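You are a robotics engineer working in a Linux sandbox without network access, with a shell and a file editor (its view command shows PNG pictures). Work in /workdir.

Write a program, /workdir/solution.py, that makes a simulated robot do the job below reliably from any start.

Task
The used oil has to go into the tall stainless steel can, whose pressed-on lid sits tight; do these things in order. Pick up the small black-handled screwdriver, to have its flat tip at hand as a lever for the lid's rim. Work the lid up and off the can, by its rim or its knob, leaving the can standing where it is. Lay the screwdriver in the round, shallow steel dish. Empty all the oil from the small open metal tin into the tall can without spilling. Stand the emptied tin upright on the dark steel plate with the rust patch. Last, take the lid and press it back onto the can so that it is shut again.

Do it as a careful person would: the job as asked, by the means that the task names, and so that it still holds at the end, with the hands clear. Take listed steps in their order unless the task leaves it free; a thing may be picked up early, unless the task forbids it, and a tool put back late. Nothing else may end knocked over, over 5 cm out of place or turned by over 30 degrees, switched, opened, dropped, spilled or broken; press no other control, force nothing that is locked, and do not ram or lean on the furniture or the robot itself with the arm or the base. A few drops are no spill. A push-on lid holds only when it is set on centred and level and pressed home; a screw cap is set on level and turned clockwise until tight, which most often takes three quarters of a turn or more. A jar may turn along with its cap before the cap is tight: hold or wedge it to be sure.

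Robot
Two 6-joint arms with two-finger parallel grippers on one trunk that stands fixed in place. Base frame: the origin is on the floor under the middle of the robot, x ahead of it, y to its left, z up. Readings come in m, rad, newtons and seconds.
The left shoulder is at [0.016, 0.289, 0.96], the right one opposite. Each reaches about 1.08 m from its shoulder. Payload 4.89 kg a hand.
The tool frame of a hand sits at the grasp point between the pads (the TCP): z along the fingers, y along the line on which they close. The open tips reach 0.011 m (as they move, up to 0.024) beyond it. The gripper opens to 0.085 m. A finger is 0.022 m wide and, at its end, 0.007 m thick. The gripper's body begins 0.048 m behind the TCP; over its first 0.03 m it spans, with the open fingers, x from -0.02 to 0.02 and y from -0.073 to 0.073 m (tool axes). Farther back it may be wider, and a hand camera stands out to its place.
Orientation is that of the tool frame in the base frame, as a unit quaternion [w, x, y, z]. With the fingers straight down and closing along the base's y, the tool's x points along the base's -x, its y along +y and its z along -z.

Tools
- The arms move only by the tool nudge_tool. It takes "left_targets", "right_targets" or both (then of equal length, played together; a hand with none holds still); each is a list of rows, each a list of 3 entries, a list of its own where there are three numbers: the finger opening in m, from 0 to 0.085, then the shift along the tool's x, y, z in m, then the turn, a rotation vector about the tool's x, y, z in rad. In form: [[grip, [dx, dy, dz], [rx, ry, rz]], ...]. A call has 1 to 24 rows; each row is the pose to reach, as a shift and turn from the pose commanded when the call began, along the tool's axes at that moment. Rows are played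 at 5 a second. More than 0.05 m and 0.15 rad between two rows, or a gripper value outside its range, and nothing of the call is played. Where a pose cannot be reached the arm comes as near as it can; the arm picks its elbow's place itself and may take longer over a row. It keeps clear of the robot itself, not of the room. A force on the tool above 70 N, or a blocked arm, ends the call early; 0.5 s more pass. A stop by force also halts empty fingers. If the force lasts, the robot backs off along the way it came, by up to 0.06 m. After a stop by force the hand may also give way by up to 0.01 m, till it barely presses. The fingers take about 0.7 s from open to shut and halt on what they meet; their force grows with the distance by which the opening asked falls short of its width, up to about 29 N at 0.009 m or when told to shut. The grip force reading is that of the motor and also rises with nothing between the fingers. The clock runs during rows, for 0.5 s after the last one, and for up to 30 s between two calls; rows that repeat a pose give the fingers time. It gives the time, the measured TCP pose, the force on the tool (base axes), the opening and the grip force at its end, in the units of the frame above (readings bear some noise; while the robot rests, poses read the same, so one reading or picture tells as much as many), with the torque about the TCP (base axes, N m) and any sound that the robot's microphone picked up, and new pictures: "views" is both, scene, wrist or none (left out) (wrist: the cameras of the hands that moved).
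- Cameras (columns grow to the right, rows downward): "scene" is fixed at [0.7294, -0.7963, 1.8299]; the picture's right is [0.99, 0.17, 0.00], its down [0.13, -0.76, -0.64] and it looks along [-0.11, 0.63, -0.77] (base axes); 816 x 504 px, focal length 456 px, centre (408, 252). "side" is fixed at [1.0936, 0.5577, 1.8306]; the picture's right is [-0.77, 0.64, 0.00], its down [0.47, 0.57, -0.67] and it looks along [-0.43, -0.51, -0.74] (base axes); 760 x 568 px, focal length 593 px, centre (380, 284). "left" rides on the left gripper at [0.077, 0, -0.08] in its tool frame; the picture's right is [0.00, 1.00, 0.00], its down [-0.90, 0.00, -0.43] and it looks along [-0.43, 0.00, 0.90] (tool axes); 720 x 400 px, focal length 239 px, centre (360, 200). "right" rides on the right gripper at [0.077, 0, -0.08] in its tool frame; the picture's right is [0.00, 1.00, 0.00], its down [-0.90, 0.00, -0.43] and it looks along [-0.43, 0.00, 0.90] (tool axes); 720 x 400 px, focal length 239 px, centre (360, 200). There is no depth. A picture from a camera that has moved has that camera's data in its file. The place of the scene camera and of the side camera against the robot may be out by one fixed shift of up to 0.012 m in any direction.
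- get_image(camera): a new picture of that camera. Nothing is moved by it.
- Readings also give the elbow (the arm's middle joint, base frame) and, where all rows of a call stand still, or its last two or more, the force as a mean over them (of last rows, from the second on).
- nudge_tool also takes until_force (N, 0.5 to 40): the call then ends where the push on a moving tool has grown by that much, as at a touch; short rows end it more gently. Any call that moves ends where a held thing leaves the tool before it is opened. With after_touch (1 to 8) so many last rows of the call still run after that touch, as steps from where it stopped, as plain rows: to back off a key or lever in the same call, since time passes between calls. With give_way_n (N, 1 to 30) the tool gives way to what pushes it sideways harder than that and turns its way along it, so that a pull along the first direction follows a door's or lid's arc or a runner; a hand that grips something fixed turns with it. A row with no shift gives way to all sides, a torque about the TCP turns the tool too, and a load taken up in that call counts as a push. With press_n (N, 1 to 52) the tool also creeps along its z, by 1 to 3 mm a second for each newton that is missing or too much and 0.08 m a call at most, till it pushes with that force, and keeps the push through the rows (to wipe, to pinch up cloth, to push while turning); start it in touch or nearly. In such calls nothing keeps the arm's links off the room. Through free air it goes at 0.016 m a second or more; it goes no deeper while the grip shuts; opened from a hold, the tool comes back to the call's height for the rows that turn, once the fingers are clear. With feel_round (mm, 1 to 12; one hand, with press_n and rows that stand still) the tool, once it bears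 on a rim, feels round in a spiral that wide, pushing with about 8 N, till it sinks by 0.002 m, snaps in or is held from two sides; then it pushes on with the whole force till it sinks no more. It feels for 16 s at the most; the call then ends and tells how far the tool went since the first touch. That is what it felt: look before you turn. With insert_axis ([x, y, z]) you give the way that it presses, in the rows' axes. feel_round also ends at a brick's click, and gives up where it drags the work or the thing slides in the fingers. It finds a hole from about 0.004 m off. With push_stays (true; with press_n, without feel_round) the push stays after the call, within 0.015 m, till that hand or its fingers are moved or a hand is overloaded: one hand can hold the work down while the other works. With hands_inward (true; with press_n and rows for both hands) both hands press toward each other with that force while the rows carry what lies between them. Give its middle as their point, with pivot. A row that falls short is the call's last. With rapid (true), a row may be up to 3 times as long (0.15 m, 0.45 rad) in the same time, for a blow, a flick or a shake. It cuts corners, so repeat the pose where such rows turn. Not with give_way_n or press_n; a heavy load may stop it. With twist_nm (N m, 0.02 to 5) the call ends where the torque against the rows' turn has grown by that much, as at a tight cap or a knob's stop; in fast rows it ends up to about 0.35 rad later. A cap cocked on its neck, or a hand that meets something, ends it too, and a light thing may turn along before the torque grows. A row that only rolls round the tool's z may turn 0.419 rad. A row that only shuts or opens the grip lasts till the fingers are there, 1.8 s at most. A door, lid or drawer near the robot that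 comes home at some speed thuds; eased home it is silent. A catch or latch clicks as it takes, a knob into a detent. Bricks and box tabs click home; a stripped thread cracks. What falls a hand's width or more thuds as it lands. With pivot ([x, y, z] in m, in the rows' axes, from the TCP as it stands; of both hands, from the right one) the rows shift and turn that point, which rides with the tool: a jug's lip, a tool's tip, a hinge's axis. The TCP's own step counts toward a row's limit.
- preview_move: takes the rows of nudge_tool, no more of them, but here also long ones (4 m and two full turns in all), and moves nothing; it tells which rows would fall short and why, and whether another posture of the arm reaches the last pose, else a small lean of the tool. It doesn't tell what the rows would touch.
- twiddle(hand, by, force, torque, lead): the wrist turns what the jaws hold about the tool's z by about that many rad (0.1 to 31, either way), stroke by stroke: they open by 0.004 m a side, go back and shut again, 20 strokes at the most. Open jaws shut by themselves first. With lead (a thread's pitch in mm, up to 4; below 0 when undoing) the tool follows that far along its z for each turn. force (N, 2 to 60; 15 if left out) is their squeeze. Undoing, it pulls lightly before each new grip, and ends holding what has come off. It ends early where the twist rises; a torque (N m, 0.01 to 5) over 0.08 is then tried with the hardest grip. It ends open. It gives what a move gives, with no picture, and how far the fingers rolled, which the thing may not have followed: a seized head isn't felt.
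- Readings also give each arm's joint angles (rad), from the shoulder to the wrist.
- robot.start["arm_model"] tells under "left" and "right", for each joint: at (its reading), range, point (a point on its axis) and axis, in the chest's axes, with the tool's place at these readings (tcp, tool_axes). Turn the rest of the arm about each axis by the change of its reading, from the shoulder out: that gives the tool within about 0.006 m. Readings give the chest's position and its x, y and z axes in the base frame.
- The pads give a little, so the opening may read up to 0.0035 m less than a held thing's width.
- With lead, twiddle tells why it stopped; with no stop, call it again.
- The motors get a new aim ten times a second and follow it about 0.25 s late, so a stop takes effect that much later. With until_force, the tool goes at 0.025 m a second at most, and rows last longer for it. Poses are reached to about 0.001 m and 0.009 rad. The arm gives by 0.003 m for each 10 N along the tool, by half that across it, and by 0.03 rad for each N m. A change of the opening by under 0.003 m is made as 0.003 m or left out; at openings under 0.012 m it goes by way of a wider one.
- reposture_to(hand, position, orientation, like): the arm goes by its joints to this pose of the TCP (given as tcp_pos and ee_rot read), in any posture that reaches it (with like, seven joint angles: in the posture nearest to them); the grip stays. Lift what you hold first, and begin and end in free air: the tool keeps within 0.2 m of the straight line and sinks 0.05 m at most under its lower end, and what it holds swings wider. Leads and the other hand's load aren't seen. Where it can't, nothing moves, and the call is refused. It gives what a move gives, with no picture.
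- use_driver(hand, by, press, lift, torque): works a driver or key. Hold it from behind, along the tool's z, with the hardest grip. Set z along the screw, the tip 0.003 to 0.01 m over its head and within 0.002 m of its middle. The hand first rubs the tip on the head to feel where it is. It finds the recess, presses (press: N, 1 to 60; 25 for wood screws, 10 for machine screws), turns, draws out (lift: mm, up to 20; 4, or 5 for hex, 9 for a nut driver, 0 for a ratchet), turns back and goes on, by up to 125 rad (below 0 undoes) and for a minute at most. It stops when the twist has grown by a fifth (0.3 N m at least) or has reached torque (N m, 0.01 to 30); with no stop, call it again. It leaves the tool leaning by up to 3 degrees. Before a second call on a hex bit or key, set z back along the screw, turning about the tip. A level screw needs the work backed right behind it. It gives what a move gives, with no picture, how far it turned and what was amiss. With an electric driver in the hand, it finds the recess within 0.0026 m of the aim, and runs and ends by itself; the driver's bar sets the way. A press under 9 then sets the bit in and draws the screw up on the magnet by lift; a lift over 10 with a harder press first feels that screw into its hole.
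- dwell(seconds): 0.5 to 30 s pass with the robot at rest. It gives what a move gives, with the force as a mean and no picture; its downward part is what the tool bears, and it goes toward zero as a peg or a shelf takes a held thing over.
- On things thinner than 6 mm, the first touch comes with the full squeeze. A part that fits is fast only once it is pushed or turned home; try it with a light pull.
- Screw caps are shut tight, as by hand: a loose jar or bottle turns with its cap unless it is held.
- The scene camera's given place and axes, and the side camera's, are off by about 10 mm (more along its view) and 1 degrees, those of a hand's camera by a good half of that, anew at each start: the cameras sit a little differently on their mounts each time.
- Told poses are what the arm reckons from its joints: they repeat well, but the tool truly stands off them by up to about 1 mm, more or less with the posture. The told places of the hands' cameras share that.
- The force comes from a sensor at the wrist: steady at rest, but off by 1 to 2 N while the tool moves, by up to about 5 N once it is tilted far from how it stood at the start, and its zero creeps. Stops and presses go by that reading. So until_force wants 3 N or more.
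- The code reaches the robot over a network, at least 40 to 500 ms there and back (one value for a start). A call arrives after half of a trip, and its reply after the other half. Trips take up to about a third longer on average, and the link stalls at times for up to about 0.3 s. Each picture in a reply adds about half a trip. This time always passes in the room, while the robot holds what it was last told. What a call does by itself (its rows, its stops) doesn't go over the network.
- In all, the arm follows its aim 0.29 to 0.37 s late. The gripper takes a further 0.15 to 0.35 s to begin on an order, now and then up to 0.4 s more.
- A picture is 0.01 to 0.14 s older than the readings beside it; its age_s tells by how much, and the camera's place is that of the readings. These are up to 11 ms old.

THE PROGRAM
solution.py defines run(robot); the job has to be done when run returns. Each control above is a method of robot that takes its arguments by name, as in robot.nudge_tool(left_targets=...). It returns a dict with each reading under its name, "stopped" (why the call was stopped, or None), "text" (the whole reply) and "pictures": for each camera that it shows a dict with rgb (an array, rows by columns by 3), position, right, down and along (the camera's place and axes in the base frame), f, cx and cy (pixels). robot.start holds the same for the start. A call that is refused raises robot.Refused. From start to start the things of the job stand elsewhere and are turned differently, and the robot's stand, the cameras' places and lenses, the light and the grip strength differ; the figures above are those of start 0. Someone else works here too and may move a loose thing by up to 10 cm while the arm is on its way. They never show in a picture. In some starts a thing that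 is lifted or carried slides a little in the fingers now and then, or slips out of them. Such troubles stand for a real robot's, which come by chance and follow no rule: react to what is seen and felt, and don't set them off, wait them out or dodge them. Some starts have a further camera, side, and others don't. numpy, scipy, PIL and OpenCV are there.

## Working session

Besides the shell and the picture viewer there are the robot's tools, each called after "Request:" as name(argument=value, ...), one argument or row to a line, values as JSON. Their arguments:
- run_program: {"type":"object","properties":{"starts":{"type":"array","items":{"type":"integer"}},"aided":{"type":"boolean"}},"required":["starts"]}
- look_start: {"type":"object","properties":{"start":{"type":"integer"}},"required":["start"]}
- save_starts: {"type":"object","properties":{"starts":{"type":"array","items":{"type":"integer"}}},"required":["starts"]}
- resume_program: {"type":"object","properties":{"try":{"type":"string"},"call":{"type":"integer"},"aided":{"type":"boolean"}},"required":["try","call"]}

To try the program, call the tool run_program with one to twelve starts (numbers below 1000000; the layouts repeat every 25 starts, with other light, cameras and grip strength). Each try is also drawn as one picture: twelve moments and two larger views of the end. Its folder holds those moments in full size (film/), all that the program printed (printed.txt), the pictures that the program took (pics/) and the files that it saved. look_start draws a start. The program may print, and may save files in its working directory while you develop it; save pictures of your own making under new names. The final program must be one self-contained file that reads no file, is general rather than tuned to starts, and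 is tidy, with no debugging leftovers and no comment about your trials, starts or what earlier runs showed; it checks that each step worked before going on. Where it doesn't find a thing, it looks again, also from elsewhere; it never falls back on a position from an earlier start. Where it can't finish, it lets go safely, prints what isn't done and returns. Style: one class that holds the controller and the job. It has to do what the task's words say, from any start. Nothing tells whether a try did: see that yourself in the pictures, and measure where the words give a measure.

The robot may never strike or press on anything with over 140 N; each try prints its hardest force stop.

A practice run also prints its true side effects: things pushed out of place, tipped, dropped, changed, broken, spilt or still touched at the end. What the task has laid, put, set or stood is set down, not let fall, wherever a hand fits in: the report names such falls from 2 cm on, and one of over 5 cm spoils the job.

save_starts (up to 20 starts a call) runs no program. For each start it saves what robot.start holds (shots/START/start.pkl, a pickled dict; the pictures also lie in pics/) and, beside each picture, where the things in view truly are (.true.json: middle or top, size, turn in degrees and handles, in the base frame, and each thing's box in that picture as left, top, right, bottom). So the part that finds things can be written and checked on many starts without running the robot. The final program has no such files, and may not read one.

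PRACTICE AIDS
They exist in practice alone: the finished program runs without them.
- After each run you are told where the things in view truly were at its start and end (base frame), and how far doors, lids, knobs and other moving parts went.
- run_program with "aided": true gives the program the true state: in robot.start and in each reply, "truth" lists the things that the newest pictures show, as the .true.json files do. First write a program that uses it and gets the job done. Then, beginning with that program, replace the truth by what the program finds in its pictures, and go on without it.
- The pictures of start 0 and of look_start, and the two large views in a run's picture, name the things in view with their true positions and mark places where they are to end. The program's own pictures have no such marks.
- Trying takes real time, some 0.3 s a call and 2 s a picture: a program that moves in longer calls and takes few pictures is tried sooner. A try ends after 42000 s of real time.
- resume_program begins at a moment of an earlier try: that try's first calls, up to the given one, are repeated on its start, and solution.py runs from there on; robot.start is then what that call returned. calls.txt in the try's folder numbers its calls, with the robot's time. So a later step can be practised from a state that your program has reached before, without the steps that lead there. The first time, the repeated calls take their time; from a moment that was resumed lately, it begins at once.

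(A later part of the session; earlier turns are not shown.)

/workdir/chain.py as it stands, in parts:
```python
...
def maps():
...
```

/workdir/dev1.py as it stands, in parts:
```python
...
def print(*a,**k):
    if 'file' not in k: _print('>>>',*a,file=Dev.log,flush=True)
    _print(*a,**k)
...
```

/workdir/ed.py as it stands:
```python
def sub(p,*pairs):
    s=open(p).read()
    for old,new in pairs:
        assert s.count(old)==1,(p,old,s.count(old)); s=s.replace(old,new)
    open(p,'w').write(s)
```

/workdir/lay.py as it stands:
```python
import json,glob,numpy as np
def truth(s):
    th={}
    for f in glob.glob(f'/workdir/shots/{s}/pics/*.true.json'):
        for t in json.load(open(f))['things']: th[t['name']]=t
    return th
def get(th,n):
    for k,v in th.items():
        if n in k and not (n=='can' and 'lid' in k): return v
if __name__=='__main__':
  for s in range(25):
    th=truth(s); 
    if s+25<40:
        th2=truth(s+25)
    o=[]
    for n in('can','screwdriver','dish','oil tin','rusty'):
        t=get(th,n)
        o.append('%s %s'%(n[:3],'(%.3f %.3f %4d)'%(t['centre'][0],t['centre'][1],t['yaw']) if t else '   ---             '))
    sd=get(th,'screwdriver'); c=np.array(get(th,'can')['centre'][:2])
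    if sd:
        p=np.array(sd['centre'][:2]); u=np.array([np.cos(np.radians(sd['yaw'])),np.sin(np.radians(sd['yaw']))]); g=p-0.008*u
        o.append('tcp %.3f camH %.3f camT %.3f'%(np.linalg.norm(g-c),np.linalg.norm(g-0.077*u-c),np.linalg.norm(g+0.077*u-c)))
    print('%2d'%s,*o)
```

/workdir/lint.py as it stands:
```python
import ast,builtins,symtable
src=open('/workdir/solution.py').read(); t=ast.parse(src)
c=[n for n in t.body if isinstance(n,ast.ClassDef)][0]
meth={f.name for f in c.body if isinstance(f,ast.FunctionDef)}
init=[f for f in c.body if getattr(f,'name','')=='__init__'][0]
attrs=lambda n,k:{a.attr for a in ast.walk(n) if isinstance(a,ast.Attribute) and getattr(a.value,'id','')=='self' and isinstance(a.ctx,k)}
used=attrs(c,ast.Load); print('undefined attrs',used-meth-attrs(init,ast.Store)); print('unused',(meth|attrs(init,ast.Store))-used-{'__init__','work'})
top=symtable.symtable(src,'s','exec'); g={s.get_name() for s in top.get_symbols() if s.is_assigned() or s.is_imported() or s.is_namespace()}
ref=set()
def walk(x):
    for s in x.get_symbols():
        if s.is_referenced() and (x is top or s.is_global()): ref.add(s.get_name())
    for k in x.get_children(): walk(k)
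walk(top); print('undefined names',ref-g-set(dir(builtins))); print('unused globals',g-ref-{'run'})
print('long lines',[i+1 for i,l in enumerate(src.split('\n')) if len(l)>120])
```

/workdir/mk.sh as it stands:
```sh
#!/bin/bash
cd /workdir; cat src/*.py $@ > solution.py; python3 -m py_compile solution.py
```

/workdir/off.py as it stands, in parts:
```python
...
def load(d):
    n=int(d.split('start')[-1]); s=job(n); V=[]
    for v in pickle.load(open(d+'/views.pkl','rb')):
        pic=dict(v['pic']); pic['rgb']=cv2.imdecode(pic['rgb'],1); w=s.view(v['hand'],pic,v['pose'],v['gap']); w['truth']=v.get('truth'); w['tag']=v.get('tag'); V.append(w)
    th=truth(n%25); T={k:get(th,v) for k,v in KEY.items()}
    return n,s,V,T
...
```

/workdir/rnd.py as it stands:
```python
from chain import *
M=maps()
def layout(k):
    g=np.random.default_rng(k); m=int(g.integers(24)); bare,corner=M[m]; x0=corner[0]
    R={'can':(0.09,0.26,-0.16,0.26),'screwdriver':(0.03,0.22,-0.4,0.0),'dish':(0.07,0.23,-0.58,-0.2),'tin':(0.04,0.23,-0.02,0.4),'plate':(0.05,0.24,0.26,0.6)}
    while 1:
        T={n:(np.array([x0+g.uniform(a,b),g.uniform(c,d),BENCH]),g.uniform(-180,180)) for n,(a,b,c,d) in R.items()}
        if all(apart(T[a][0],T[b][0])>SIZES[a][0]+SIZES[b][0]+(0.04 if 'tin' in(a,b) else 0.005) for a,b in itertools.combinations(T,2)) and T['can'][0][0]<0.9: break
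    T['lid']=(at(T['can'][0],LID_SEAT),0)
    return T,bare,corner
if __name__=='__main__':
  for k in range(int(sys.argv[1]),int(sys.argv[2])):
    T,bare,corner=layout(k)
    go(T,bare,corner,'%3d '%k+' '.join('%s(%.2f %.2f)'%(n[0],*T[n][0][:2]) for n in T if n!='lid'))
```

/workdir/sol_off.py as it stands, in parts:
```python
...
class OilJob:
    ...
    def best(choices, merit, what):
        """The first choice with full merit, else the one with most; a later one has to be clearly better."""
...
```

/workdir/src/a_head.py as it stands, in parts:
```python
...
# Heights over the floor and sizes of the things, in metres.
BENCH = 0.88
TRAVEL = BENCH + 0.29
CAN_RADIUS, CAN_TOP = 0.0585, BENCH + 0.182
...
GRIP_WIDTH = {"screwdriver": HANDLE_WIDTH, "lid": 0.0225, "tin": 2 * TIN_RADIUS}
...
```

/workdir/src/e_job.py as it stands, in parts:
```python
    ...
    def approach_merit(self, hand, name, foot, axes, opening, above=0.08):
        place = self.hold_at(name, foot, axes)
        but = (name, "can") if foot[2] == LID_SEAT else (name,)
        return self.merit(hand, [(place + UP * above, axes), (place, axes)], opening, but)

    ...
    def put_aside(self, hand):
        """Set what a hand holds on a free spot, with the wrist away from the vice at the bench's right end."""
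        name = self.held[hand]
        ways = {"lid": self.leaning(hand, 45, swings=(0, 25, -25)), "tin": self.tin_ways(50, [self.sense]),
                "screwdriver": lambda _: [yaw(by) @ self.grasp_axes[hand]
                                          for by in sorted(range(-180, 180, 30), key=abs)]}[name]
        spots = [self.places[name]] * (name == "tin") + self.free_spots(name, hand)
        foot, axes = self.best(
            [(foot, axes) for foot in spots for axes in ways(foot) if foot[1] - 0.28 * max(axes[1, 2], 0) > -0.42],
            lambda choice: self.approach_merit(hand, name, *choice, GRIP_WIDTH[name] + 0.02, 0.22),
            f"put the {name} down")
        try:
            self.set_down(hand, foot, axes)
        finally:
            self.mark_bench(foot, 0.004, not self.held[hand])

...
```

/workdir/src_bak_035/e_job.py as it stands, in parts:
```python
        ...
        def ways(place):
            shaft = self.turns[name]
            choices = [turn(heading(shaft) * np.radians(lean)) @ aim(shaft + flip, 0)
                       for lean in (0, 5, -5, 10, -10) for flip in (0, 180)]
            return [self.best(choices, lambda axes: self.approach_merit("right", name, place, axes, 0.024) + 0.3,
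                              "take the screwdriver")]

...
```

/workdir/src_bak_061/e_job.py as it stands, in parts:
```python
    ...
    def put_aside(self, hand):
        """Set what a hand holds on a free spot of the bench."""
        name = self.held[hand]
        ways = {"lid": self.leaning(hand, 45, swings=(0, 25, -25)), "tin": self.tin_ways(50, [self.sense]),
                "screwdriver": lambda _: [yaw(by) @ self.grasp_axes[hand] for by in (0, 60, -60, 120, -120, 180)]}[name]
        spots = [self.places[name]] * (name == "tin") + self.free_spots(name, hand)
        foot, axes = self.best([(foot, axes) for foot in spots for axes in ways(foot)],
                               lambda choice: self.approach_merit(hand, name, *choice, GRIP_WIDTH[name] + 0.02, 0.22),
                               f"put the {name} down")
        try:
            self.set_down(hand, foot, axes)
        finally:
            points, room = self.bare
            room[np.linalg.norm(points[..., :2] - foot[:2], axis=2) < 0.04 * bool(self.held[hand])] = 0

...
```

Request:
run_program(
  starts=[16,19],
  aided=true,
)

```text
start 16: the program ran to its end; ended at 413 s after 192 calls; force stops 0; side effects: none; picture: runs/091_start16/film.png
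truly, at the start (base frame, m): small screwdriver middle [0.684, -0.093, 0.886], turned 41.0 degrees; stainless rag can middle [0.72, 0.07, 0.971], turned 97.0 degrees; steel parts dish middle [0.728, -0.388, 0.901], turned -32.0 degrees; open oil tin middle [0.587, 0.318, 0.901], turned 152.0 degrees; rusty steel plate middle [0.609, 0.523, 0.885], turned 51.0 degrees; rag can lid middle [0.72, 0.07, 1.064], turned 97.0 degrees
truly, at the end (base frame, m): small screwdriver middle [0.73, -0.388, 0.9], turned 3.0 degrees; stainless rag can middle [0.721, 0.069, 0.971], turned 96.0 degrees; steel parts dish middle [0.728, -0.388, 0.901], turned -32.0 degrees; open oil tin middle [0.609, 0.522, 0.911], turned 173.0 degrees; rusty steel plate middle [0.609, 0.523, 0.885], turned 51.0 degrees; rag can lid middle [0.721, 0.069, 1.064], turned 95.0 degrees; aluminium workpiece middle [0.53, -0.765, 1.023], turned -90.0 degrees; vice jaw middle [0.518, -0.762, 0.955], slid to -0.0004 (shut -0.036, open 0.07)
truly, parts that move: vice jaw slides from -36 (shut) to 70 (open) mm: -0.4 at the start, -0.4 to -0.4 on the way, -0.4 at the end; lamp lower arm turns from -10 (shut) to 14 (open) degrees: -0 at the start, -0 to -0 on the way, -0 at the end
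The job is done.

start 19: the program ran to its end; ended at 433 s after 191 calls; force stops 0; side effects: none; picture: runs/091_start19/film.png
truly, at the start (base frame, m): small screwdriver middle [0.701, -0.125, 0.886], turned -35.0 degrees; stainless rag can middle [0.751, 0.034, 0.971], turned 83.0 degrees; steel parts dish middle [0.776, -0.362, 0.901], turned 78.0 degrees; open oil tin middle [0.817, 0.271, 0.901], turned -15.0 degrees; rusty steel plate middle [0.731, 0.574, 0.885], turned 77.0 degrees; rag can lid middle [0.751, 0.034, 1.064], turned 83.0 degrees
truly, at the end (base frame, m): small screwdriver middle [0.776, -0.361, 0.901], turned 5.0 degrees; stainless rag can middle [0.752, 0.032, 0.971], turned 84.0 degrees; steel parts dish middle [0.776, -0.362, 0.901], turned 78.0 degrees; open oil tin middle [0.717, 0.575, 0.911], turned 19.0 degrees; rusty steel plate middle [0.731, 0.574, 0.885], turned 77.0 degrees; rag can lid middle [0.752, 0.032, 1.064], turned 83.0 degrees; aluminium workpiece middle [0.58, -0.715, 1.023], turned -90.0 degrees; vice jaw middle [0.568, -0.713, 0.955], slid to -0.0004 (shut -0.036, open 0.07); vice handle middle [0.474, -0.712, 0.933], turned to -39.4 degrees (shut 0.0, open 360.0); vice tommy bar middle [0.471, -0.67, 0.882], slid to -0.0 (shut 0.0, open 0.132)
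truly, parts that move: vice jaw slides from -36 (shut) to 70 (open) mm: -0.4 at the start, -0.4 to -0.4 on the way, -0.4 at the end; vice handle turns from 0 (shut) to 360 (open) degrees: -39.4 at the start, -39.4 to -39.4 on the way, -39.4 at the end; vice tommy bar slides from 0 (shut) to 132 (open) mm: -0 at the start, -0 to -0 on the way, -0 at the end; lamp lower arm turns from -10 (shut) to 14 (open) degrees: -0 at the start, -0 to -0 on the way, -0 at the end
The job is done.
```

```bash
cd /workdir && grep -n "plate\|tin" runs/091_start19/log.txt | cut -c1-170; grep "plate\|let go tin" runs/091_start16/log.txt | cut -c1-170; python3 - <<'E'
import sys,re; sys.path.insert(0,'/workdir')
from ed import sub
sub('/workdir/src/e_job.py',
('''        foot, axes = self.best(
            [(foot, axes) for foot in spots for axes in ways(foot) if foot[1] - 0.28 * max(axes[1, 2], 0) > -0.42],
            lambda choice: self.approach_merit(hand, name, *choice, GRIP_WIDTH[name] + 0.02, 0.22),
            f"put the {name} down")
''','''        foot, axes = self.best([(foot, axes) for foot in spots for axes in ways(foot)
                                if foot[1] - 0.28 * max(axes[1, 2], 0) > self.corner[1] - FREE_LENGTH],
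                               lambda choice: self.approach_merit(hand, name, *choice, GRIP_WIDTH[name] + 0.02, 0.22),
                               f"put the {name} down")
'''))
sub('/workdir/src/a_head.py',('BENCH = 0.88\n','BENCH, FREE_LENGTH = 0.88, 1.06\n'))
E
python3 aside.py 5,29 | cut -c1-250; python3 - <<'E'
import pickle,sys
sys.path.insert(0,'/workdir')
from lay import truth
M=pickle.load(open('/workdir/maps.pkl','rb'))
print([(round(M[n][1][1],2),[round(t['centre'][1],2) for t in truth(n) if 'workpiece' in t['name']][:1]) for n in range(24)])
E
```

```text
2:31.5 see 9 tin [0.8172 0.2723 0.88  ] 0.0 score 0.63 err [0.2 1.3] 
4:31.5 see 9 plate [0.7301 0.573  0.88  ] 77.0 score 0.48 err [-0.9 -1. ] 
42:285.8 see 18 plate [0.7304 0.5746 0.88  ] 77.0 score 0.56 err [-0.6  0.6] 
43:295.9 see 19 tin [0.8175 0.271  0.88  ] 0.0 score 0.56 err [ 0.5 -0. ] 
44:299.2 check 20 tin 0.59 off 0.22 0.12
46:306.4 took tin [0.8175 0.2709 0.9041] [ 0.77 -0.   -0.64] 0.0656 F0 -3.2
51:370.6 let go tin [0.7304 0.5746 0.89  ] dz -4.0 [-1.1  2.2 -2.3]
52:379.0 check 25 plate 0.21 off 0.17 0.09
53:379.0 see 25 tin [0.717  0.5762 0.89  ] 0.0 score 0.76 err [-0.   1.2] 
54:379.0 see 25 tin [0.717  0.5762 0.89  ] 0.0 score 0.76 err [-0.   1.2] 
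28.0 see 9 plate [0.6081 0.5227 0.88  ] 51.0 score 0.37 err [-0.9 -0.3] 
274.9 see 19 plate [0.6075 0.523  0.88  ] 51.0 score 0.44 err [-1.5 -0. ] 
355.0 let go tin [0.6075 0.523  0.89  ] dz 0.0 [ 0.   0.7 -1.4]
363.1 check 26 plate 0.39 off 0.22 0.11
5 can [ 0.65 -0.09] [ 0.053 -0.083] 186 edge 0.55 ok ['spot(0.69 -0.48) lean 35 wrist [ 0.73 -0.38  1.15] [ 0.71 -0.51  1.15]'] ['off-path take right 9']
29 can [ 0.65 -0.09] [-0.035 -0.076] 8 edge 0.55 ok ['spot(0.69 -0.48) lean 51 wrist [ 0.47 -0.34  0.98] [ 0.45 -0.47  0.98]'] []Traceback (most recent call last):
  File "<stdin>", line 5, in <module>
TypeError: string indices must be integers, not 'str'
```

```bash
cd /workdir && python3 - <<'E'
import pickle,sys
sys.path.insert(0,'/workdir')
from lay import truth,get
M=pickle.load(open('/workdir/maps.pkl','rb'))
out=[]
for n in range(24):
    try: out.append(round(float(M[n][1][1]-get(truth(n),'workpiece')['centre'][1]),2))
    except Exception as e: out.append(None)
print(out)
E
(timeout 400 python3 chain.py 0 1 2 3 4 5 6 7 8 9 10 11 >/tmp/a1 & timeout 400 python3 chain.py 12 13 14 15 16 17 18 19 20 21 22 23 >/tmp/a2 & wait); cat /tmp/a1 /tmp/a2 | grep -v "| $" | cut -c1-200;  (timeout 150 python3 rnd.py 0 30 >/tmp/a1 & timeout 150 python3 rnd.py 30 60 >/tmp/a2 & wait); cat /tmp/a1 /tmp/a2 | wc -l; cat /tmp/a1 /tmp/a2 | grep -E "Trouble|UNREACH|off-path" | cut -c1-260; ./mk.sh && python3 lint.py && cp solution.py final_092.py
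```

```text
[None, None, None, None, None, None, None, None, None, None, None, None, None, None, None, None, None, None, None, None, None, None, None, None]
[0, 1, 2, 3, 4, 5, 6, 7, 8, 9, 10, 11, 12, 13, 14, 15, 16, 17, 18, 19, 20, 21, 22, 23]
[0, 1, 2, 3, 4, 5, 6, 7, 8, 9, 10, 11, 12, 13, 14, 15, 16, 17, 18, 19, 20, 21, 22, 23]
60
  4 c(0.65 0.25) s(0.74 -0.28) d(0.64 -0.57) t(0.73 0.03) p(0.65 0.56) rows 913 near 0.169 look_at clr 0.009 take left 2s | UNREACH end pour_oil left | off-path pour_oil left 3 | off-path set_down left 7
 12 c(0.90 -0.12) s(0.69 -0.40) d(0.87 -0.32) t(0.69 0.33) p(0.86 0.43) rows 751 near 0.196 rest clr 0.009 take left 4s | Trouble with pouring the oil: there is no safe way to look at the tin. | Not done: pouring the oil, standing the tin on the plate, shuttin
 33 c(0.87 -0.15) s(0.76 -0.24) d(0.87 -0.47) t(0.76 0.07) p(0.75 0.53) rows 641 near 0.148 rest clr 0.009 take left 5s | Trouble with pouring the oil: there is no safe way to look at the tin. | Not done: pouring the oil, standing the tin on the plate, shuttin
 44 c(0.65 0.17) s(0.74 -0.13) d(0.73 -0.37) t(0.64 0.01) p(0.68 0.42) rows 826 near 0.129 look_at clr 0.009 take left 2s | UNREACH end pour_oil left | off-path pour_oil left 2 | off-path set_down left 5
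undefined attrs set()
unused set()
undefined names set()
unused globals set()
long lines []
```

Request:
run_program(
  starts=[154],
)

```text
start 154: the program ran to its end; ended at 326 s after 156 calls; force stops 0; side effects: none; picture: runs/092_start154/film.png
truly, at the start (base frame, m): small screwdriver middle [0.664, -0.06, 0.886], turned -173.0 degrees; stainless rag can middle [0.706, 0.235, 0.971], turned -139.0 degrees; steel parts dish middle [0.699, -0.345, 0.901], turned 125.0 degrees; open oil tin middle [0.617, 0.039, 0.901], turned 22.0 degrees; rusty steel plate middle [0.651, 0.422, 0.885], turned -146.0 degrees; rag can lid middle [0.706, 0.235, 1.064], turned -139.0 degrees
truly, at the end (base frame, m): small screwdriver middle [0.699, -0.344, 0.9], turned 7.0 degrees; stainless rag can middle [0.706, 0.232, 0.971], turned -139.0 degrees; steel parts dish middle [0.699, -0.345, 0.901], turned 125.0 degrees; open oil tin middle [0.651, 0.421, 0.911], turned 57.0 degrees; rusty steel plate middle [0.651, 0.422, 0.885], turned -146.0 degrees; rag can lid middle [0.706, 0.232, 1.064], turned -139.0 degrees; aluminium workpiece middle [0.53, -0.715, 1.023], turned -90.0 degrees; vice jaw middle [0.518, -0.713, 0.955], slid to -0.0004 (shut -0.036, open 0.07); vice handle middle [0.424, -0.712, 0.933], turned to -39.4 degrees (shut 0.0, open 360.0); vice tommy bar middle [0.421, -0.67, 0.882], slid to -0.0 (shut 0.0, open 0.132)
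truly, parts that move: vice jaw slides from -36 (shut) to 70 (open) mm: -0.4 at the start, -0.4 to -0.4 on the way, -0.4 at the end; lamp lower arm turns from -10 (shut) to 14 (open) degrees: -0 at the start, -0 to -0 on the way, -0 at the end; vice handle turns from 0 (shut) to 360 (open) degrees: -39.4 at the start, -39.4 to -39.4 on the way, -39.4 at the end; vice tommy bar slides from 0 (shut) to 132 (open) mm: -0 at the start, -0 to -0 on the way, -0 at the end
The job is done.
```

```bash
cd /workdir && ./mk.sh && python3 lint.py; cmp solution.py final_092.py && echo same; wc -l solution.py; grep -n "def pour_oil" -A 90 src/e_job.py
```

```text
undefined attrs set()
unused set()
undefined names set()
unused globals set()
long lines []
same
1235 solution.py
332:    def pour_oil(self):
333-        if not self.held["left"]:
334-            self.find("plate", "left", self.leaning("left", 25))
335-        for taken_anew in (False, True):
336-            self.take_tin()
337-            self.find("can", "left", self.tin_ways(50, [self.sense]))
338-            if taken_anew or self.in_mouth(self.look("left"))[1] < 0.55:
339-                break
340-            self.sag["left"] = MOST_SAG
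341-            self.put_aside("left")
342-        path, merit = self.plan_pour(self.sense)
343-        if merit <= 0:
344-            raise RuntimeError("there is no safe way to pour")
345-        self.go("left", *path[0])
346-        self.check("can", self.look("left"))
347-        self.play({"left": path[1:25]})
348-        for seconds in (4, 10, 20):
349-            self.play({"left": path[25:]})
350-            self.note(self.robot.dwell(seconds=seconds))
351-            self.play({"left": path[:23:-2]})
352-            oil = self.in_mouth(self.look("left"))[0]
353-            if oil < 0.03:
354-                break
355-        self.play({"left": path[22::-2]})
356-        if oil >= 0.03:
357-            raise RuntimeError("there is still oil in the tin")
358-        onward = heading(bearing(self.places["plate"] - self.places["can"]))
359-        self.play({"left": self.gentle("left", at(self.places["can"] + onward * 0.12, path[0][0][2]))})
360-
361-    def stand_tin(self):
362-        self.take_tin()
363-        ways = self.tin_ways(50, [self.sense])
364-        top = (self.find("plate", "left", ways) if self.failures else self.places["plate"]) + UP * PLATE_HEIGHT
365-        self.set_down("left", top, self.best(
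366-            ways(top), lambda axes: self.approach_merit("left", "tin", top, axes, WIDE_OPEN), "reach the plate"))
367-        view = self.confirm("tin", "plate", "left", self.tin_ways(20, [self.sense]), 0.025)
368-        foot = self.locate("tin", [view], top, 0.025)[0]
369-        if self.match("tin's floor", [view], foot, 0.002, 0.0005, [0])[0][2] < SHAPES["tin's floor"][2]:
370-            raise RuntimeError("the tin does not stand upright")
371-
372-    def hook_rim(self, resting, axes, push):
373-        """Centre a lid that rests on the can's rim: dip its near side, slide that against the wall and level it."""
374-        ahead = heading(bearing(axes[:, 2]))
375-        arm = resting - at(self.places["can"] - ahead * CAN_RADIUS, CAN_TOP)
376-        dip = turn(np.cross(ahead, UP) * np.radians(9))
377-        self.move("left", resting + UP * 0.008, rows=2)
378-        self.move("left", resting + dip @ arm - arm - ahead * 0.008 + UP * 0.005, dip @ axes, rows=3)
379-        touched = self.shift("left", -UP * 0.012, step=0.003, until_force=4)
380-        self.shift("left", ahead * (0.008 + push) + UP * 0.001 * touched, step=0.003, until_force=4)
381-        self.shift("left", arm - dip @ arm, axes=axes, rows=4, until_force=4)
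382-
383-    def feel_for_seat(self):
384-        """Lower the lid, which may hang low in the fingers, till it sinks past the can's rim; tells whether it did."""
385-        seat, highest = at(self.places["can"], LID_SEAT), 0.0
386-        axes = self.best(self.leaning("left", 45)(seat),
387-                         lambda axes: self.approach_merit("left", "lid", seat, axes, 0.05), "put the lid on")
388-        place = self.hold_at("lid", seat, axes)
389-        self.go("left", place + UP * 0.045, axes)
390-        for push in (0.0, 0.005, 0.007, 0.009):
391-            if push:
392-                self.hook_rim(place + UP * highest, axes, push)
393-            self.move("left", at(self.aimed["left"][0], place[2] - 0.004), axes, step=0.003, until_force=4)
394-            height = self.pose("left")[0][2] - place[2]
395-            highest = max(highest, height)
396-            if height < max(0.017, highest - 0.01):
397-                return True
398-        return False
399-
400-    def press_lid(self):
401-        """Push the held lid down till it is heard to snap home."""
402-        resting = self.lift_force("left")
403-        for _ in range(12):
404-            if self.lid_fast or self.reply["left_ft_force"][2] - resting > 46:
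405-                break
406-            self.shift("left", -UP * 0.003, rows=2)
407-        self.move("left", self.pose("left")[0] + UP * 0.001, rows=3)
408-
409-    def shut_can(self):
410-        if self.held["left"]:
411-            self.put_aside("left")
412-        if self.places["lid"][2] != LID_SEAT:
413-            self.find("can", "left", self.leaning("left", 25))
414-        if not self.take_lid() or self.feel_for_seat():
415-            self.press_lid()
416-        if not self.lid_fast:
417-            self.move("left", at(self.aimed["left"][0], LID_SEAT + KNOB_HEIGHT + 0.052), step=0.008)
418-            raise RuntimeError("the lid did not go home")
419-        self.let_go("left", at(self.places["can"], LID_SEAT))
420-
421-    def clear_hands(self, for_good):
422-        """Take the hands back; with for_good, after setting down what they hold."""
```

```bash
cd /workdir && cat src/a_head.py src/b_motion.py
```

```text
"""Empty the tin of used oil into the tall can and shut the can again."""
import itertools

import cv2
import numpy as np
from scipy.optimize import least_squares

HANDS = ("left", "right")
UP = np.array([0.0, 0.0, 1.0])

# Heights over the floor and sizes of the things, in metres.
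BENCH, FREE_LENGTH = 0.88, 1.06
TRAVEL = BENCH + 0.29
CAN_RADIUS, CAN_TOP = 0.0585, BENCH + 0.182
LID_RADIUS, LID_SEAT = 0.063, BENCH + 0.162
LID_HEIGHT, KNOB_HEIGHT = 0.027, 0.044
TIN_RADIUS, TIN_HEIGHT, TIN_GRASP = 0.033, 0.042, 0.024
DISH_RADIUS, DISH_HEIGHT, DISH_FLOOR = 0.075, 0.042, 0.0135
PLATE_LENGTH, PLATE_WIDTH, PLATE_HEIGHT = 0.14, 0.09, 0.01
DRIVER_LENGTH, HANDLE_LENGTH, HANDLE_WIDTH = 0.081, 0.048, 0.013
SIZES = {"lid": (LID_RADIUS, KNOB_HEIGHT), "can": (CAN_RADIUS, CAN_TOP - BENCH), "tin": (TIN_RADIUS, TIN_HEIGHT),
         "dish": (DISH_RADIUS, DISH_HEIGHT), "plate": (0.083, PLATE_HEIGHT), "screwdriver": (0.057, HANDLE_WIDTH)}
GRIP_WIDTH = {"screwdriver": HANDLE_WIDTH, "lid": 0.0225, "tin": 2 * TIN_RADIUS}
WIDE_OPEN, MOST_SAG = 0.085, 0.03

# A hand's camera in the tool frame, and a line of sight from it that passes clear of the fingers.
CAMERA, SIGHT = np.array([0.077, 0.0, -0.08]), np.array([-0.225, 0.0, 0.974])

# The left hand's poses for the survey (the right one keeps beside it): x, y, z, lean, roll.
SURVEY = ((0.58, 0.42, 1.20, 35, 0), (0.72, 0.30, 1.22, 0, 0), (0.70, 0.14, 1.22, 0, 90),
          (0.62, 0.16, 1.22, 15, 145), (0.50, 0.40, 1.20, 45, 145))

# The hand as balls in the tool frame: x, y, z, radius; a finger's have their y from its pad, and no x.
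FINGER_BALLS = ((0.003, 0.008, 0.006), (0.006, -0.014, 0.008), (0.014, -0.034, 0.013))
HAND_BALLS = np.array([
    [0, 0.052, -0.055, 0.022], [0, -0.052, -0.055, 0.022], [0, 0, -0.085, 0.04], [0, 0, -0.13, 0.042],
    [0, 0, -0.18, 0.046], [0, 0, -0.242, 0.062], [0.08, 0, -0.087, 0.023], [-0.042, 0, -0.11, 0.025]])


def turn(vector):
    """The rotation matrix of a rotation vector."""
    return cv2.Rodrigues(np.asarray(vector, float))[0]


def turn_vector(rotation):
    """The rotation vector of a rotation matrix."""
    return cv2.Rodrigues(np.ascontiguousarray(rotation))[0].ravel()


def yaw(degrees):
    return turn(UP * np.radians(degrees))


def heading(degrees):
    return yaw(degrees)[:, 0]


def bearing(vector):
    return np.degrees(np.arctan2(vector[1], vector[0]))


def aim(azimuth, lean, roll=0.0):
    """Fingers leaning from straight down toward an azimuth; with no roll the camera hangs below them."""
    return yaw(azimuth) @ turn([0, np.radians(180 - lean), 0]) @ yaw(roll)


def at(place, height):
    return np.array([place[0], place[1], height], float)


def apart(a, b):
    return float(np.hypot(a[0] - b[0], a[1] - b[1]))


def grid(middle, halves, step):
    """Points on a level plane around a middle; the first index runs along x."""
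    x, y = (np.arange(-round(half / step), round(half / step) + 1) * step for half in np.broadcast_to(halves, 2))
    return np.stack(np.broadcast_arrays(x[:, None], y, 0.0), axis=2) + middle


def summit(scores):
    """The place of a map's highest point, between its cells, and a matrix for how sharp it is; None at the border."""
    i, j = np.unravel_index(scores.argmax(), scores.shape)
    if not (0 < i < scores.shape[0] - 1 and 0 < j < scores.shape[1] - 1):
        return None
    near = scores[i - 1:i + 2, j - 1:j + 2].astype(float)
    twist = (near[0, 0] + near[2, 2] - near[0, 2] - near[2, 0]) / 4
    bend = -np.array([[np.diff(near[:, 1], 2)[0], twist], [twist, np.diff(near[1], 2)[0]]])
    values, vectors = np.linalg.eigh(bend)
    if values[0] <= 1e-6:
        return None
    slope = np.array([near[2, 1] - near[0, 1], near[1, 2] - near[1, 0]]) / 2
    return [i, j] + np.linalg.solve(bend, slope).clip(-1, 1), vectors * np.sqrt(values / values[1]) @ vectors.T


def circle(radius):
    """An outline as two rows of complex numbers: its points and its directions."""
    around = np.exp(2j * np.pi * np.arange(720) / 720)
    return np.array([radius * around, 1j * around])


def strokes(*ends):
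    """An outline of straight strokes, each from one complex point to another."""
    parts = [(np.linspace(a, b, int(abs(b - a) / 0.0004)), (b - a) / abs(b - a)) for a, b in ends]
    return np.hstack([[points, np.full(len(points), direction)] for points, direction in parts])


def box(length, width):
    corners = [complex(x * length, y * width) / 2 for x, y in ((1, 1), (-1, 1), (-1, -1), (1, -1))]
    return list(zip(corners, corners[1:] + corners[:1]))


# What each thing looks like: its outlines (height over its foot, weight, line), the turn after which it looks the
# same again, and the score from which it counts as seen.
SHAPES = {
    "lid": ([(0.0245, 0.45, circle(0.06)), (0.028, 0.35, circle(0.031)), (0.0415, 0.2, circle(0.0112))], 0, 0.22),
    "can": ([(0.1805, 1, circle(0.0573))], 0, 0.5),
    "tin": ([(TIN_HEIGHT, 1, circle(0.0321))], 0, 0.3),
    "tin's floor": ([(0.001, 1, circle(0.031))], 0, 0.25),
    "dish": ([(DISH_HEIGHT, 0.5, circle(DISH_RADIUS)), (DISH_FLOOR, 0.5, circle(0.0635))], 0, 0.25),
    "plate": ([(PLATE_HEIGHT, 1, strokes(*box(PLATE_LENGTH, PLATE_WIDTH)))], 180, 0.2),
    "screwdriver": ([(HANDLE_WIDTH / 2, 1, strokes(*box(HANDLE_LENGTH, HANDLE_WIDTH), *(
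        (HANDLE_LENGTH / 2 + side, DRIVER_LENGTH - HANDLE_LENGTH / 2 + side) for side in (-0.002j, 0.002j))))],
        360, 0.22)}

# The fit of its outlines from which a half hidden thing counts as still in its place.
UNMOVED = {"lid": 0.12, "can": 0.4, "tin": 0.35, "dish": 0.3, "plate": 0.11}

# The black of the handle and the plate's rust: a mixture of red, green and blue, its blur, the contrast that is
# enough, spots on the mark, spots around it, and how those are summed up.
MARKS = {"screwdriver": ([0, -1, 0], 0.002, 0.35, [-0.016, 0, 0.016], strokes(*box(0.068, 0.028))[0, ::16], np.mean),
         "plate": ([1, -1, 0], 0.008, 0.15, [0], strokes(*box(0.125, 0.085))[0, ::50], np.max)}


class OilJob:
    """The controller of both arms and the job that they do."""

    def __init__(self, robot):
        self.robot = robot
        self.reply = robot.start
        self.arms = {hand: self.read_arm(robot.start, hand) for hand in HANDS}
        self.home = {hand: self.joints(hand) for hand in HANDS}
        self.aimed = {hand: self.pose(hand) for hand in HANDS}
        self.opening = dict.fromkeys(HANDS, WIDE_OPEN)
        self.held = dict.fromkeys(HANDS)
        self.grasp_axes = {}
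        self.sag = {}
        self.mount = {hand: np.zeros(6) for hand in HANDS}
        self.wood = {}
        self.views = []
        self.corner = None
        self.bare = None
        self.places = {}
        self.turns = {}
        self.lost = set(SIZES)
        self.doubted = UP
        self.lid_fast = True
        self.lid_jammed = False
        self.driver_tip = None
        self.driver_used = False
        self.sense = -1
        self.failures = 0

    # ------------------------------------------------------------------ readings

    def pose(self, hand):
        w, *axis = self.reply[hand + "_ee_rot"]
        length = max(np.linalg.norm(axis), 1e-12)
        return (np.array(self.reply[hand + "_tcp_pos"], float),
                turn(np.array(axis) * 2 * np.arctan2(length, w) / length))

    def joints(self, hand):
        return np.array(self.reply[hand + "_joint angles"], float)[self.arms[hand]["moving"]]

    def gap(self, hand):
        return self.reply[hand + "_finger_gap"]

    def lift_force(self, hand):
        """The mean upward force on the resting tool."""
        self.note(self.robot.dwell(seconds=0.5))
        return self.reply[hand + "_ft_force"][2]

    def note(self, reply):
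        """Take in a reply: its readings, the lid's sounds, and whether a hand has lost its load."""
        self.reply = {**self.reply, **reply}
        heard = " ".join(line for line in reply["text"].splitlines() if line.startswith("heard"))
        if "pop" in heard or "snap" in heard:
            self.lid_fast = heard.rfind("snap") > heard.rfind("pop")
        for hand, name in self.held.items():
            told = "left the tool" in (reply["stopped"] or "") and hand + " hand" in reply["stopped"]
            if name and (told or self.gap(hand) < 0.5 * GRIP_WIDTH[name]):
                self.held[hand] = None
                self.aimed = {each: self.pose(each) for each in HANDS}
                place = self.aimed[hand][0]
                on_can = name == "lid" and apart(place, self.places["can"]) < 0.04
                self.places[name] = at(place, LID_SEAT if on_can else BENCH)
                raise RuntimeError(f"the {name} slipped out of the {hand} hand")

    # ------------------------------------------------------------------ kinematics and clearance

    @staticmethod
    def read_arm(start, hand):
        model = start["arm_model"][hand]
        moving = [i for i, (low, high) in enumerate(model["range"]) if high > low]
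        chest, origin = np.array(start["chest axes"], float).T, np.array(start["chest position"], float)
        axes = np.array(model["axis"], float)[moving] @ chest.T
        left, _, right = np.linalg.svd(chest @ np.array(model["tool_axes"], float).T)
        return {"moving": moving, "at": np.array(model["at"], float)[moving],
                "range": np.array(model["range"], float)[moving],
                "points": np.array(model["point"], float)[moving] @ chest.T + origin,
                "axes": axes / np.linalg.norm(axes, axis=1, keepdims=True),
                "tcp": chest @ np.array(model["tcp"], float) + origin, "tool": left @ right}

    def forward(self, hand, angles):
        """The tool's place and axes, and each joint's point and axis, at these joint angles."""
        arm = self.arms[hand]
        rotation, shift, points, axes = np.eye(3), np.zeros(3), [], []
        for point, axis, angle in zip(arm["points"], arm["axes"], angles - arm["at"]):
            points.append(rotation @ point + shift)
            axes.append(rotation @ axis)
            rotation = rotation @ turn(axis * angle)
            shift = points[-1] - rotation @ point
        return rotation @ arm["tcp"] + shift, rotation @ arm["tool"], np.array(points), np.array(axes)

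    def inverse(self, hand, place, axes, near=None):
        """Joint angles for a pose, or None. With near, the wrist keeps its winding."""
        angles = (self.home[hand] if near is None else near).copy()
        if near is None:
            _, rest, _, hinges = self.forward(hand, angles)
            winding = np.sign(hinges[5] @ rest[:, 2])
            swing = np.cross(rest[:, 2], axes[:, 2])
            rest = turn(swing * np.arccos(np.clip(rest[:, 2] @ axes[:, 2], -1, 1))
                        / max(np.linalg.norm(swing), 1e-9)) @ rest
            angles[5] += winding * np.radians(bearing(rest.T @ axes[:, 0]))
        for _ in range(40):
            now, tool, points, hinges = self.forward(hand, angles)
            error = np.r_[place - now, 0.3 * turn_vector(axes @ tool.T)]
            if np.linalg.norm(error) < 2e-4:
                if near is None:
                    angles[5] = (angles[5] + np.pi) % (2 * np.pi) - np.pi
                return angles if self.joint_room(hand, angles) > 0 else None
            jacobian = np.vstack([np.cross(hinges, now - points).T, 0.3 * hinges.T])
            step = jacobian.T @ np.linalg.solve(jacobian @ jacobian.T + 1e-4 * np.eye(6), error)
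            angles += step * min(1.0, 0.4 / np.abs(step).max())
        return None

    def joint_room(self, hand, angles):
        """How far, in rad, the arm is from its joints' stops, a stretched elbow and a straight wrist."""
        low, high = self.arms[hand]["range"].T
        return min((angles - low).min() - 0.04, (high - angles).min() - 0.04, angles[2] - 0.25,
                   np.sin(angles[4]) - 0.3)

    def obstacles(self, but=()):
        """What stands on the bench, and last the bench itself, as rows of x, y, radius, top, wall thickness."""
        rows = [[*place[:2], SIZES[name][0], place[2] + SIZES[name][1], 0.009 if name == "dish" else 9.0]
                for name, place in self.places.items()
                if name not in but and name not in self.held.values() and SIZES[name][1] > 0.02]
        return np.array(rows + [[0.0, 0.0, 9.0, BENCH, 9.0]])

    def clearance(self, hand, angles, opening, but=()):
        """The least distance of hand and forearm from the bench and what stands on it."""
        place, axes, points, _ = self.forward(hand, angles)
        longer = 0.01 * (1 - (opening / WIDE_OPEN) ** 2)
        fingers = [[x, side * (opening / 2 + out), z + longer, radius] for side in (-1, 1) for x in (-0.006, 0.006)
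                   for out, z, radius in FINGER_BALLS]
        balls = np.vstack([fingers, HAND_BALLS])
        centres = np.vstack([balls[:, :3] @ axes.T + place, points[3], points[4]])
        radii = np.r_[balls[:, 3], 0.068, 0.068]
        things = self.obstacles(but)
        aside = np.linalg.norm(centres[:, None, :2] - things[:, :2], axis=2) - things[:, 2]
        aside, above = np.maximum(aside, -aside - things[:, 4]), centres[:, None, 2] - things[:, 3]
        gaps = np.hypot(np.maximum(aside, 0), np.maximum(above, 0)) - radii[:, None]
        gaps[:len(fingers), -1] = 1.0
        return gaps.min()

    def load_clearance(self, name, poses):
        """The same for a thing that is carried through these poses and may hang low in the fingers."""
        places, things = np.array([place for place, _ in poses])[:, None], self.obstacles()
        aside = np.linalg.norm(places[..., :2] - things[:, :2], axis=2) - things[:, 2] - SIZES[name][0]
        return np.maximum(aside, places[..., 2] - SIZES[name][1] - MOST_SAG - things[:, 3]).min()

    def merit(self, hand, poses, opening, but=(), angles=None):
        """How well the arm passes through these poses in turn; not above zero where it cannot."""
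        worst = 1.0
        for place, axes in poses:
            angles = self.inverse(hand, place, axes, angles)
            if angles is None:
                return -1.0
            worst = min(worst, self.joint_room(hand, angles) / 0.15,
                        self.clearance(hand, angles, opening, but) / 0.025)
        return worst

    def outward(self, hand, place):
        """The azimuth from an arm's foot to a place."""
        return bearing(at(place, 0) - at(self.arms[hand]["points"][0], 0))

    @staticmethod
    def best(choices, merit, what):
        """The first choice with full merit, else the one with most; a later one has to be clearly better."""
        found, most = None, 0.0
        for choice in choices:
            value = merit(choice)
            if value >= 1.0:
                return choice
            if value > 1.1 * most:
                found, most = choice, value
        if found is None:
            raise RuntimeError("there is no safe way to " + what)
        return found

    # ------------------------------------------------------------------ motion

    def line(self, hand, place=None, axes=None, step=0.04, rows=1, start=None):
        """Poses along a straight line; what is left out stays as it is."""
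        place0, axes0 = start or self.aimed[hand]
        shift = np.zeros(3) if place is None else place - place0
        swing = np.zeros(3) if axes is None else turn_vector(axes @ axes0.T)
        rows = max(rows, int(np.ceil(max(np.linalg.norm(shift) / step, np.linalg.norm(swing) / (3 * step)))))
        return [(place0 + shift * share, turn(swing * share) @ axes0) for share in np.arange(1, rows + 1) / rows]

    def gentle(self, hand, place, axes=None, start=None):
        """Poses along a straight line that begins and ends slowly."""
        fine = self.line(hand, place, axes, 0.001, start=start)
        shares = np.linspace(0, 1, len(fine) // 20 + 4)[1:]
        return [fine[int(round((len(fine) - 1) * share ** 2 * (3 - 2 * share)))] for share in shares]

    def across(self, hand, start, goal, begin, end):
        """Poses along a straight line, turning as the joints do from begin to end, so the wrist winds its open way."""
        path, pose = [], start
        for share in np.arange(1, 61) / 60:
            further = goal if share == 1 else (start[0] + (goal[0] - start[0]) * share,
                                               self.forward(hand, begin + (end - begin) * share)[1])
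            if (share == 1 or np.linalg.norm(further[0] - pose[0]) > (0.018 if self.held[hand] else 0.034)
                    or np.linalg.norm(turn_vector(further[1] @ pose[1].T)) > 0.09):
                path += self.line(hand, *further, step=0.048, start=pose)
                pose = further
        return path

    def route(self, hand, place, axes):
        """Poses up, across and down to a pose.

        A load is carried low where the way is free; else the way leads over the can, or as high as the arm reaches.
        """
        (place0, axes0), load = self.aimed[hand], self.held[hand]
        begin, end = self.joints(hand), self.inverse(hand, place, axes)
        if end is None:
            raise RuntimeError(f"the {hand} hand cannot reach {place.round(2)}")

        def legs(height, back=0.0):
            first = at(place0 - heading(self.outward(hand, place0)) * back, max(place0[2], height)), axes0
            last = at(place, max(place[2], height)), axes
            if load in ("tin", "lid"):
                return (self.gentle(hand, *first), self.gentle(hand, *last, start=first),
                        self.gentle(hand, place, start=last))
            return (self.line(hand, *first), self.across(hand, first, last, begin, end),
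                    self.line(hand, place, start=last))

        def merit(up, over):
            opening = GRIP_WIDTH.get(load, self.opening[hand])
            return self.merit(hand, up[-1:] + over[::2] + over[-1:], opening, angles=begin)

        for height in (BENCH + 0.1, BENCH + 0.17) if load else ():
            up, over, down = legs(height)
            if self.load_clearance(load, up[-1:] + over) > 0.015 and merit(up, over) > 0.7:
                return up + over + down
        for lower, back in [(0.02 * bool(load), 0)] + [(0.04 * steps, 0) for steps in range(1, 7)] + [(0, 0.06)]:
            up, over, down = legs(TRAVEL - lower, back)
            if load in ("tin", "lid") or merit(up, over) > 0:
                break
        return up + over + down

    def play(self, paths, **options):
        """Run the hands' poses together; tells whether a touch that was asked for ended them early."""
        count = max(map(len, paths.values()))
        paths = {hand: path + path[-1:] * (count - len(path)) for hand, path in paths.items()}
        for first in range(0, count, 24):
            targets = {}
            for hand, path in paths.items():
                place0, axes0 = self.aimed[hand]
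                targets[hand + "_targets"] = [
                    [self.opening[hand], (axes0.T @ (place - place0)).tolist(), turn_vector(axes0.T @ axes).tolist()]
                    for place, axes in path[first:first + 24]]
            self.note(self.robot.nudge_tool(**targets, **options))
            stopped = self.reply["stopped"]
            for hand, path in paths.items():
                self.aimed[hand] = self.pose(hand) if stopped else path[first:first + 24][-1]
            if stopped and not options:
                raise RuntimeError(stopped)
            if stopped:
                return True
        for hand in paths:
            if np.linalg.norm(self.aimed[hand][0] - self.pose(hand)[0]) > 0.025:
                self.aimed[hand] = self.pose(hand)
                raise RuntimeError(f"the {hand} hand did not get where it was sent")
        return False

    def move(self, hand, place=None, axes=None, step=0.04, rows=1, **options):
        return self.play({hand: self.line(hand, place, axes, step, rows)}, **options)

    def shift(self, hand, by, **options):
        return self.move(hand, self.aimed[hand][0] + by, **options)

    def go(self, hand, place, axes):
        self.play({hand: self.route(hand, place, axes)})

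    def grip(self, hand, opening):
        self.opening[hand] = opening
        self.move(hand, rows=2)

    def rest(self, hand):
        """Take a hand out of the way to its own side: in front of the bench, or with a load over it."""
        place = self.aimed[hand][0]
        if "can" in self.places and place[2] < CAN_TOP and apart(place, self.places["can"]) < 0.13:
            self.shift(hand, heading(bearing(place - self.places["can"])) * 0.025, step=0.01)
        side = self.arms[hand]["points"][0][1]
        place = (self.corner[0] + 0.19, 1.15 * side, TRAVEL - 0.07) if self.held[hand] else (0.48, side, TRAVEL + 0.05)
        self.go(hand, np.array(place), aim(0, 20))
```

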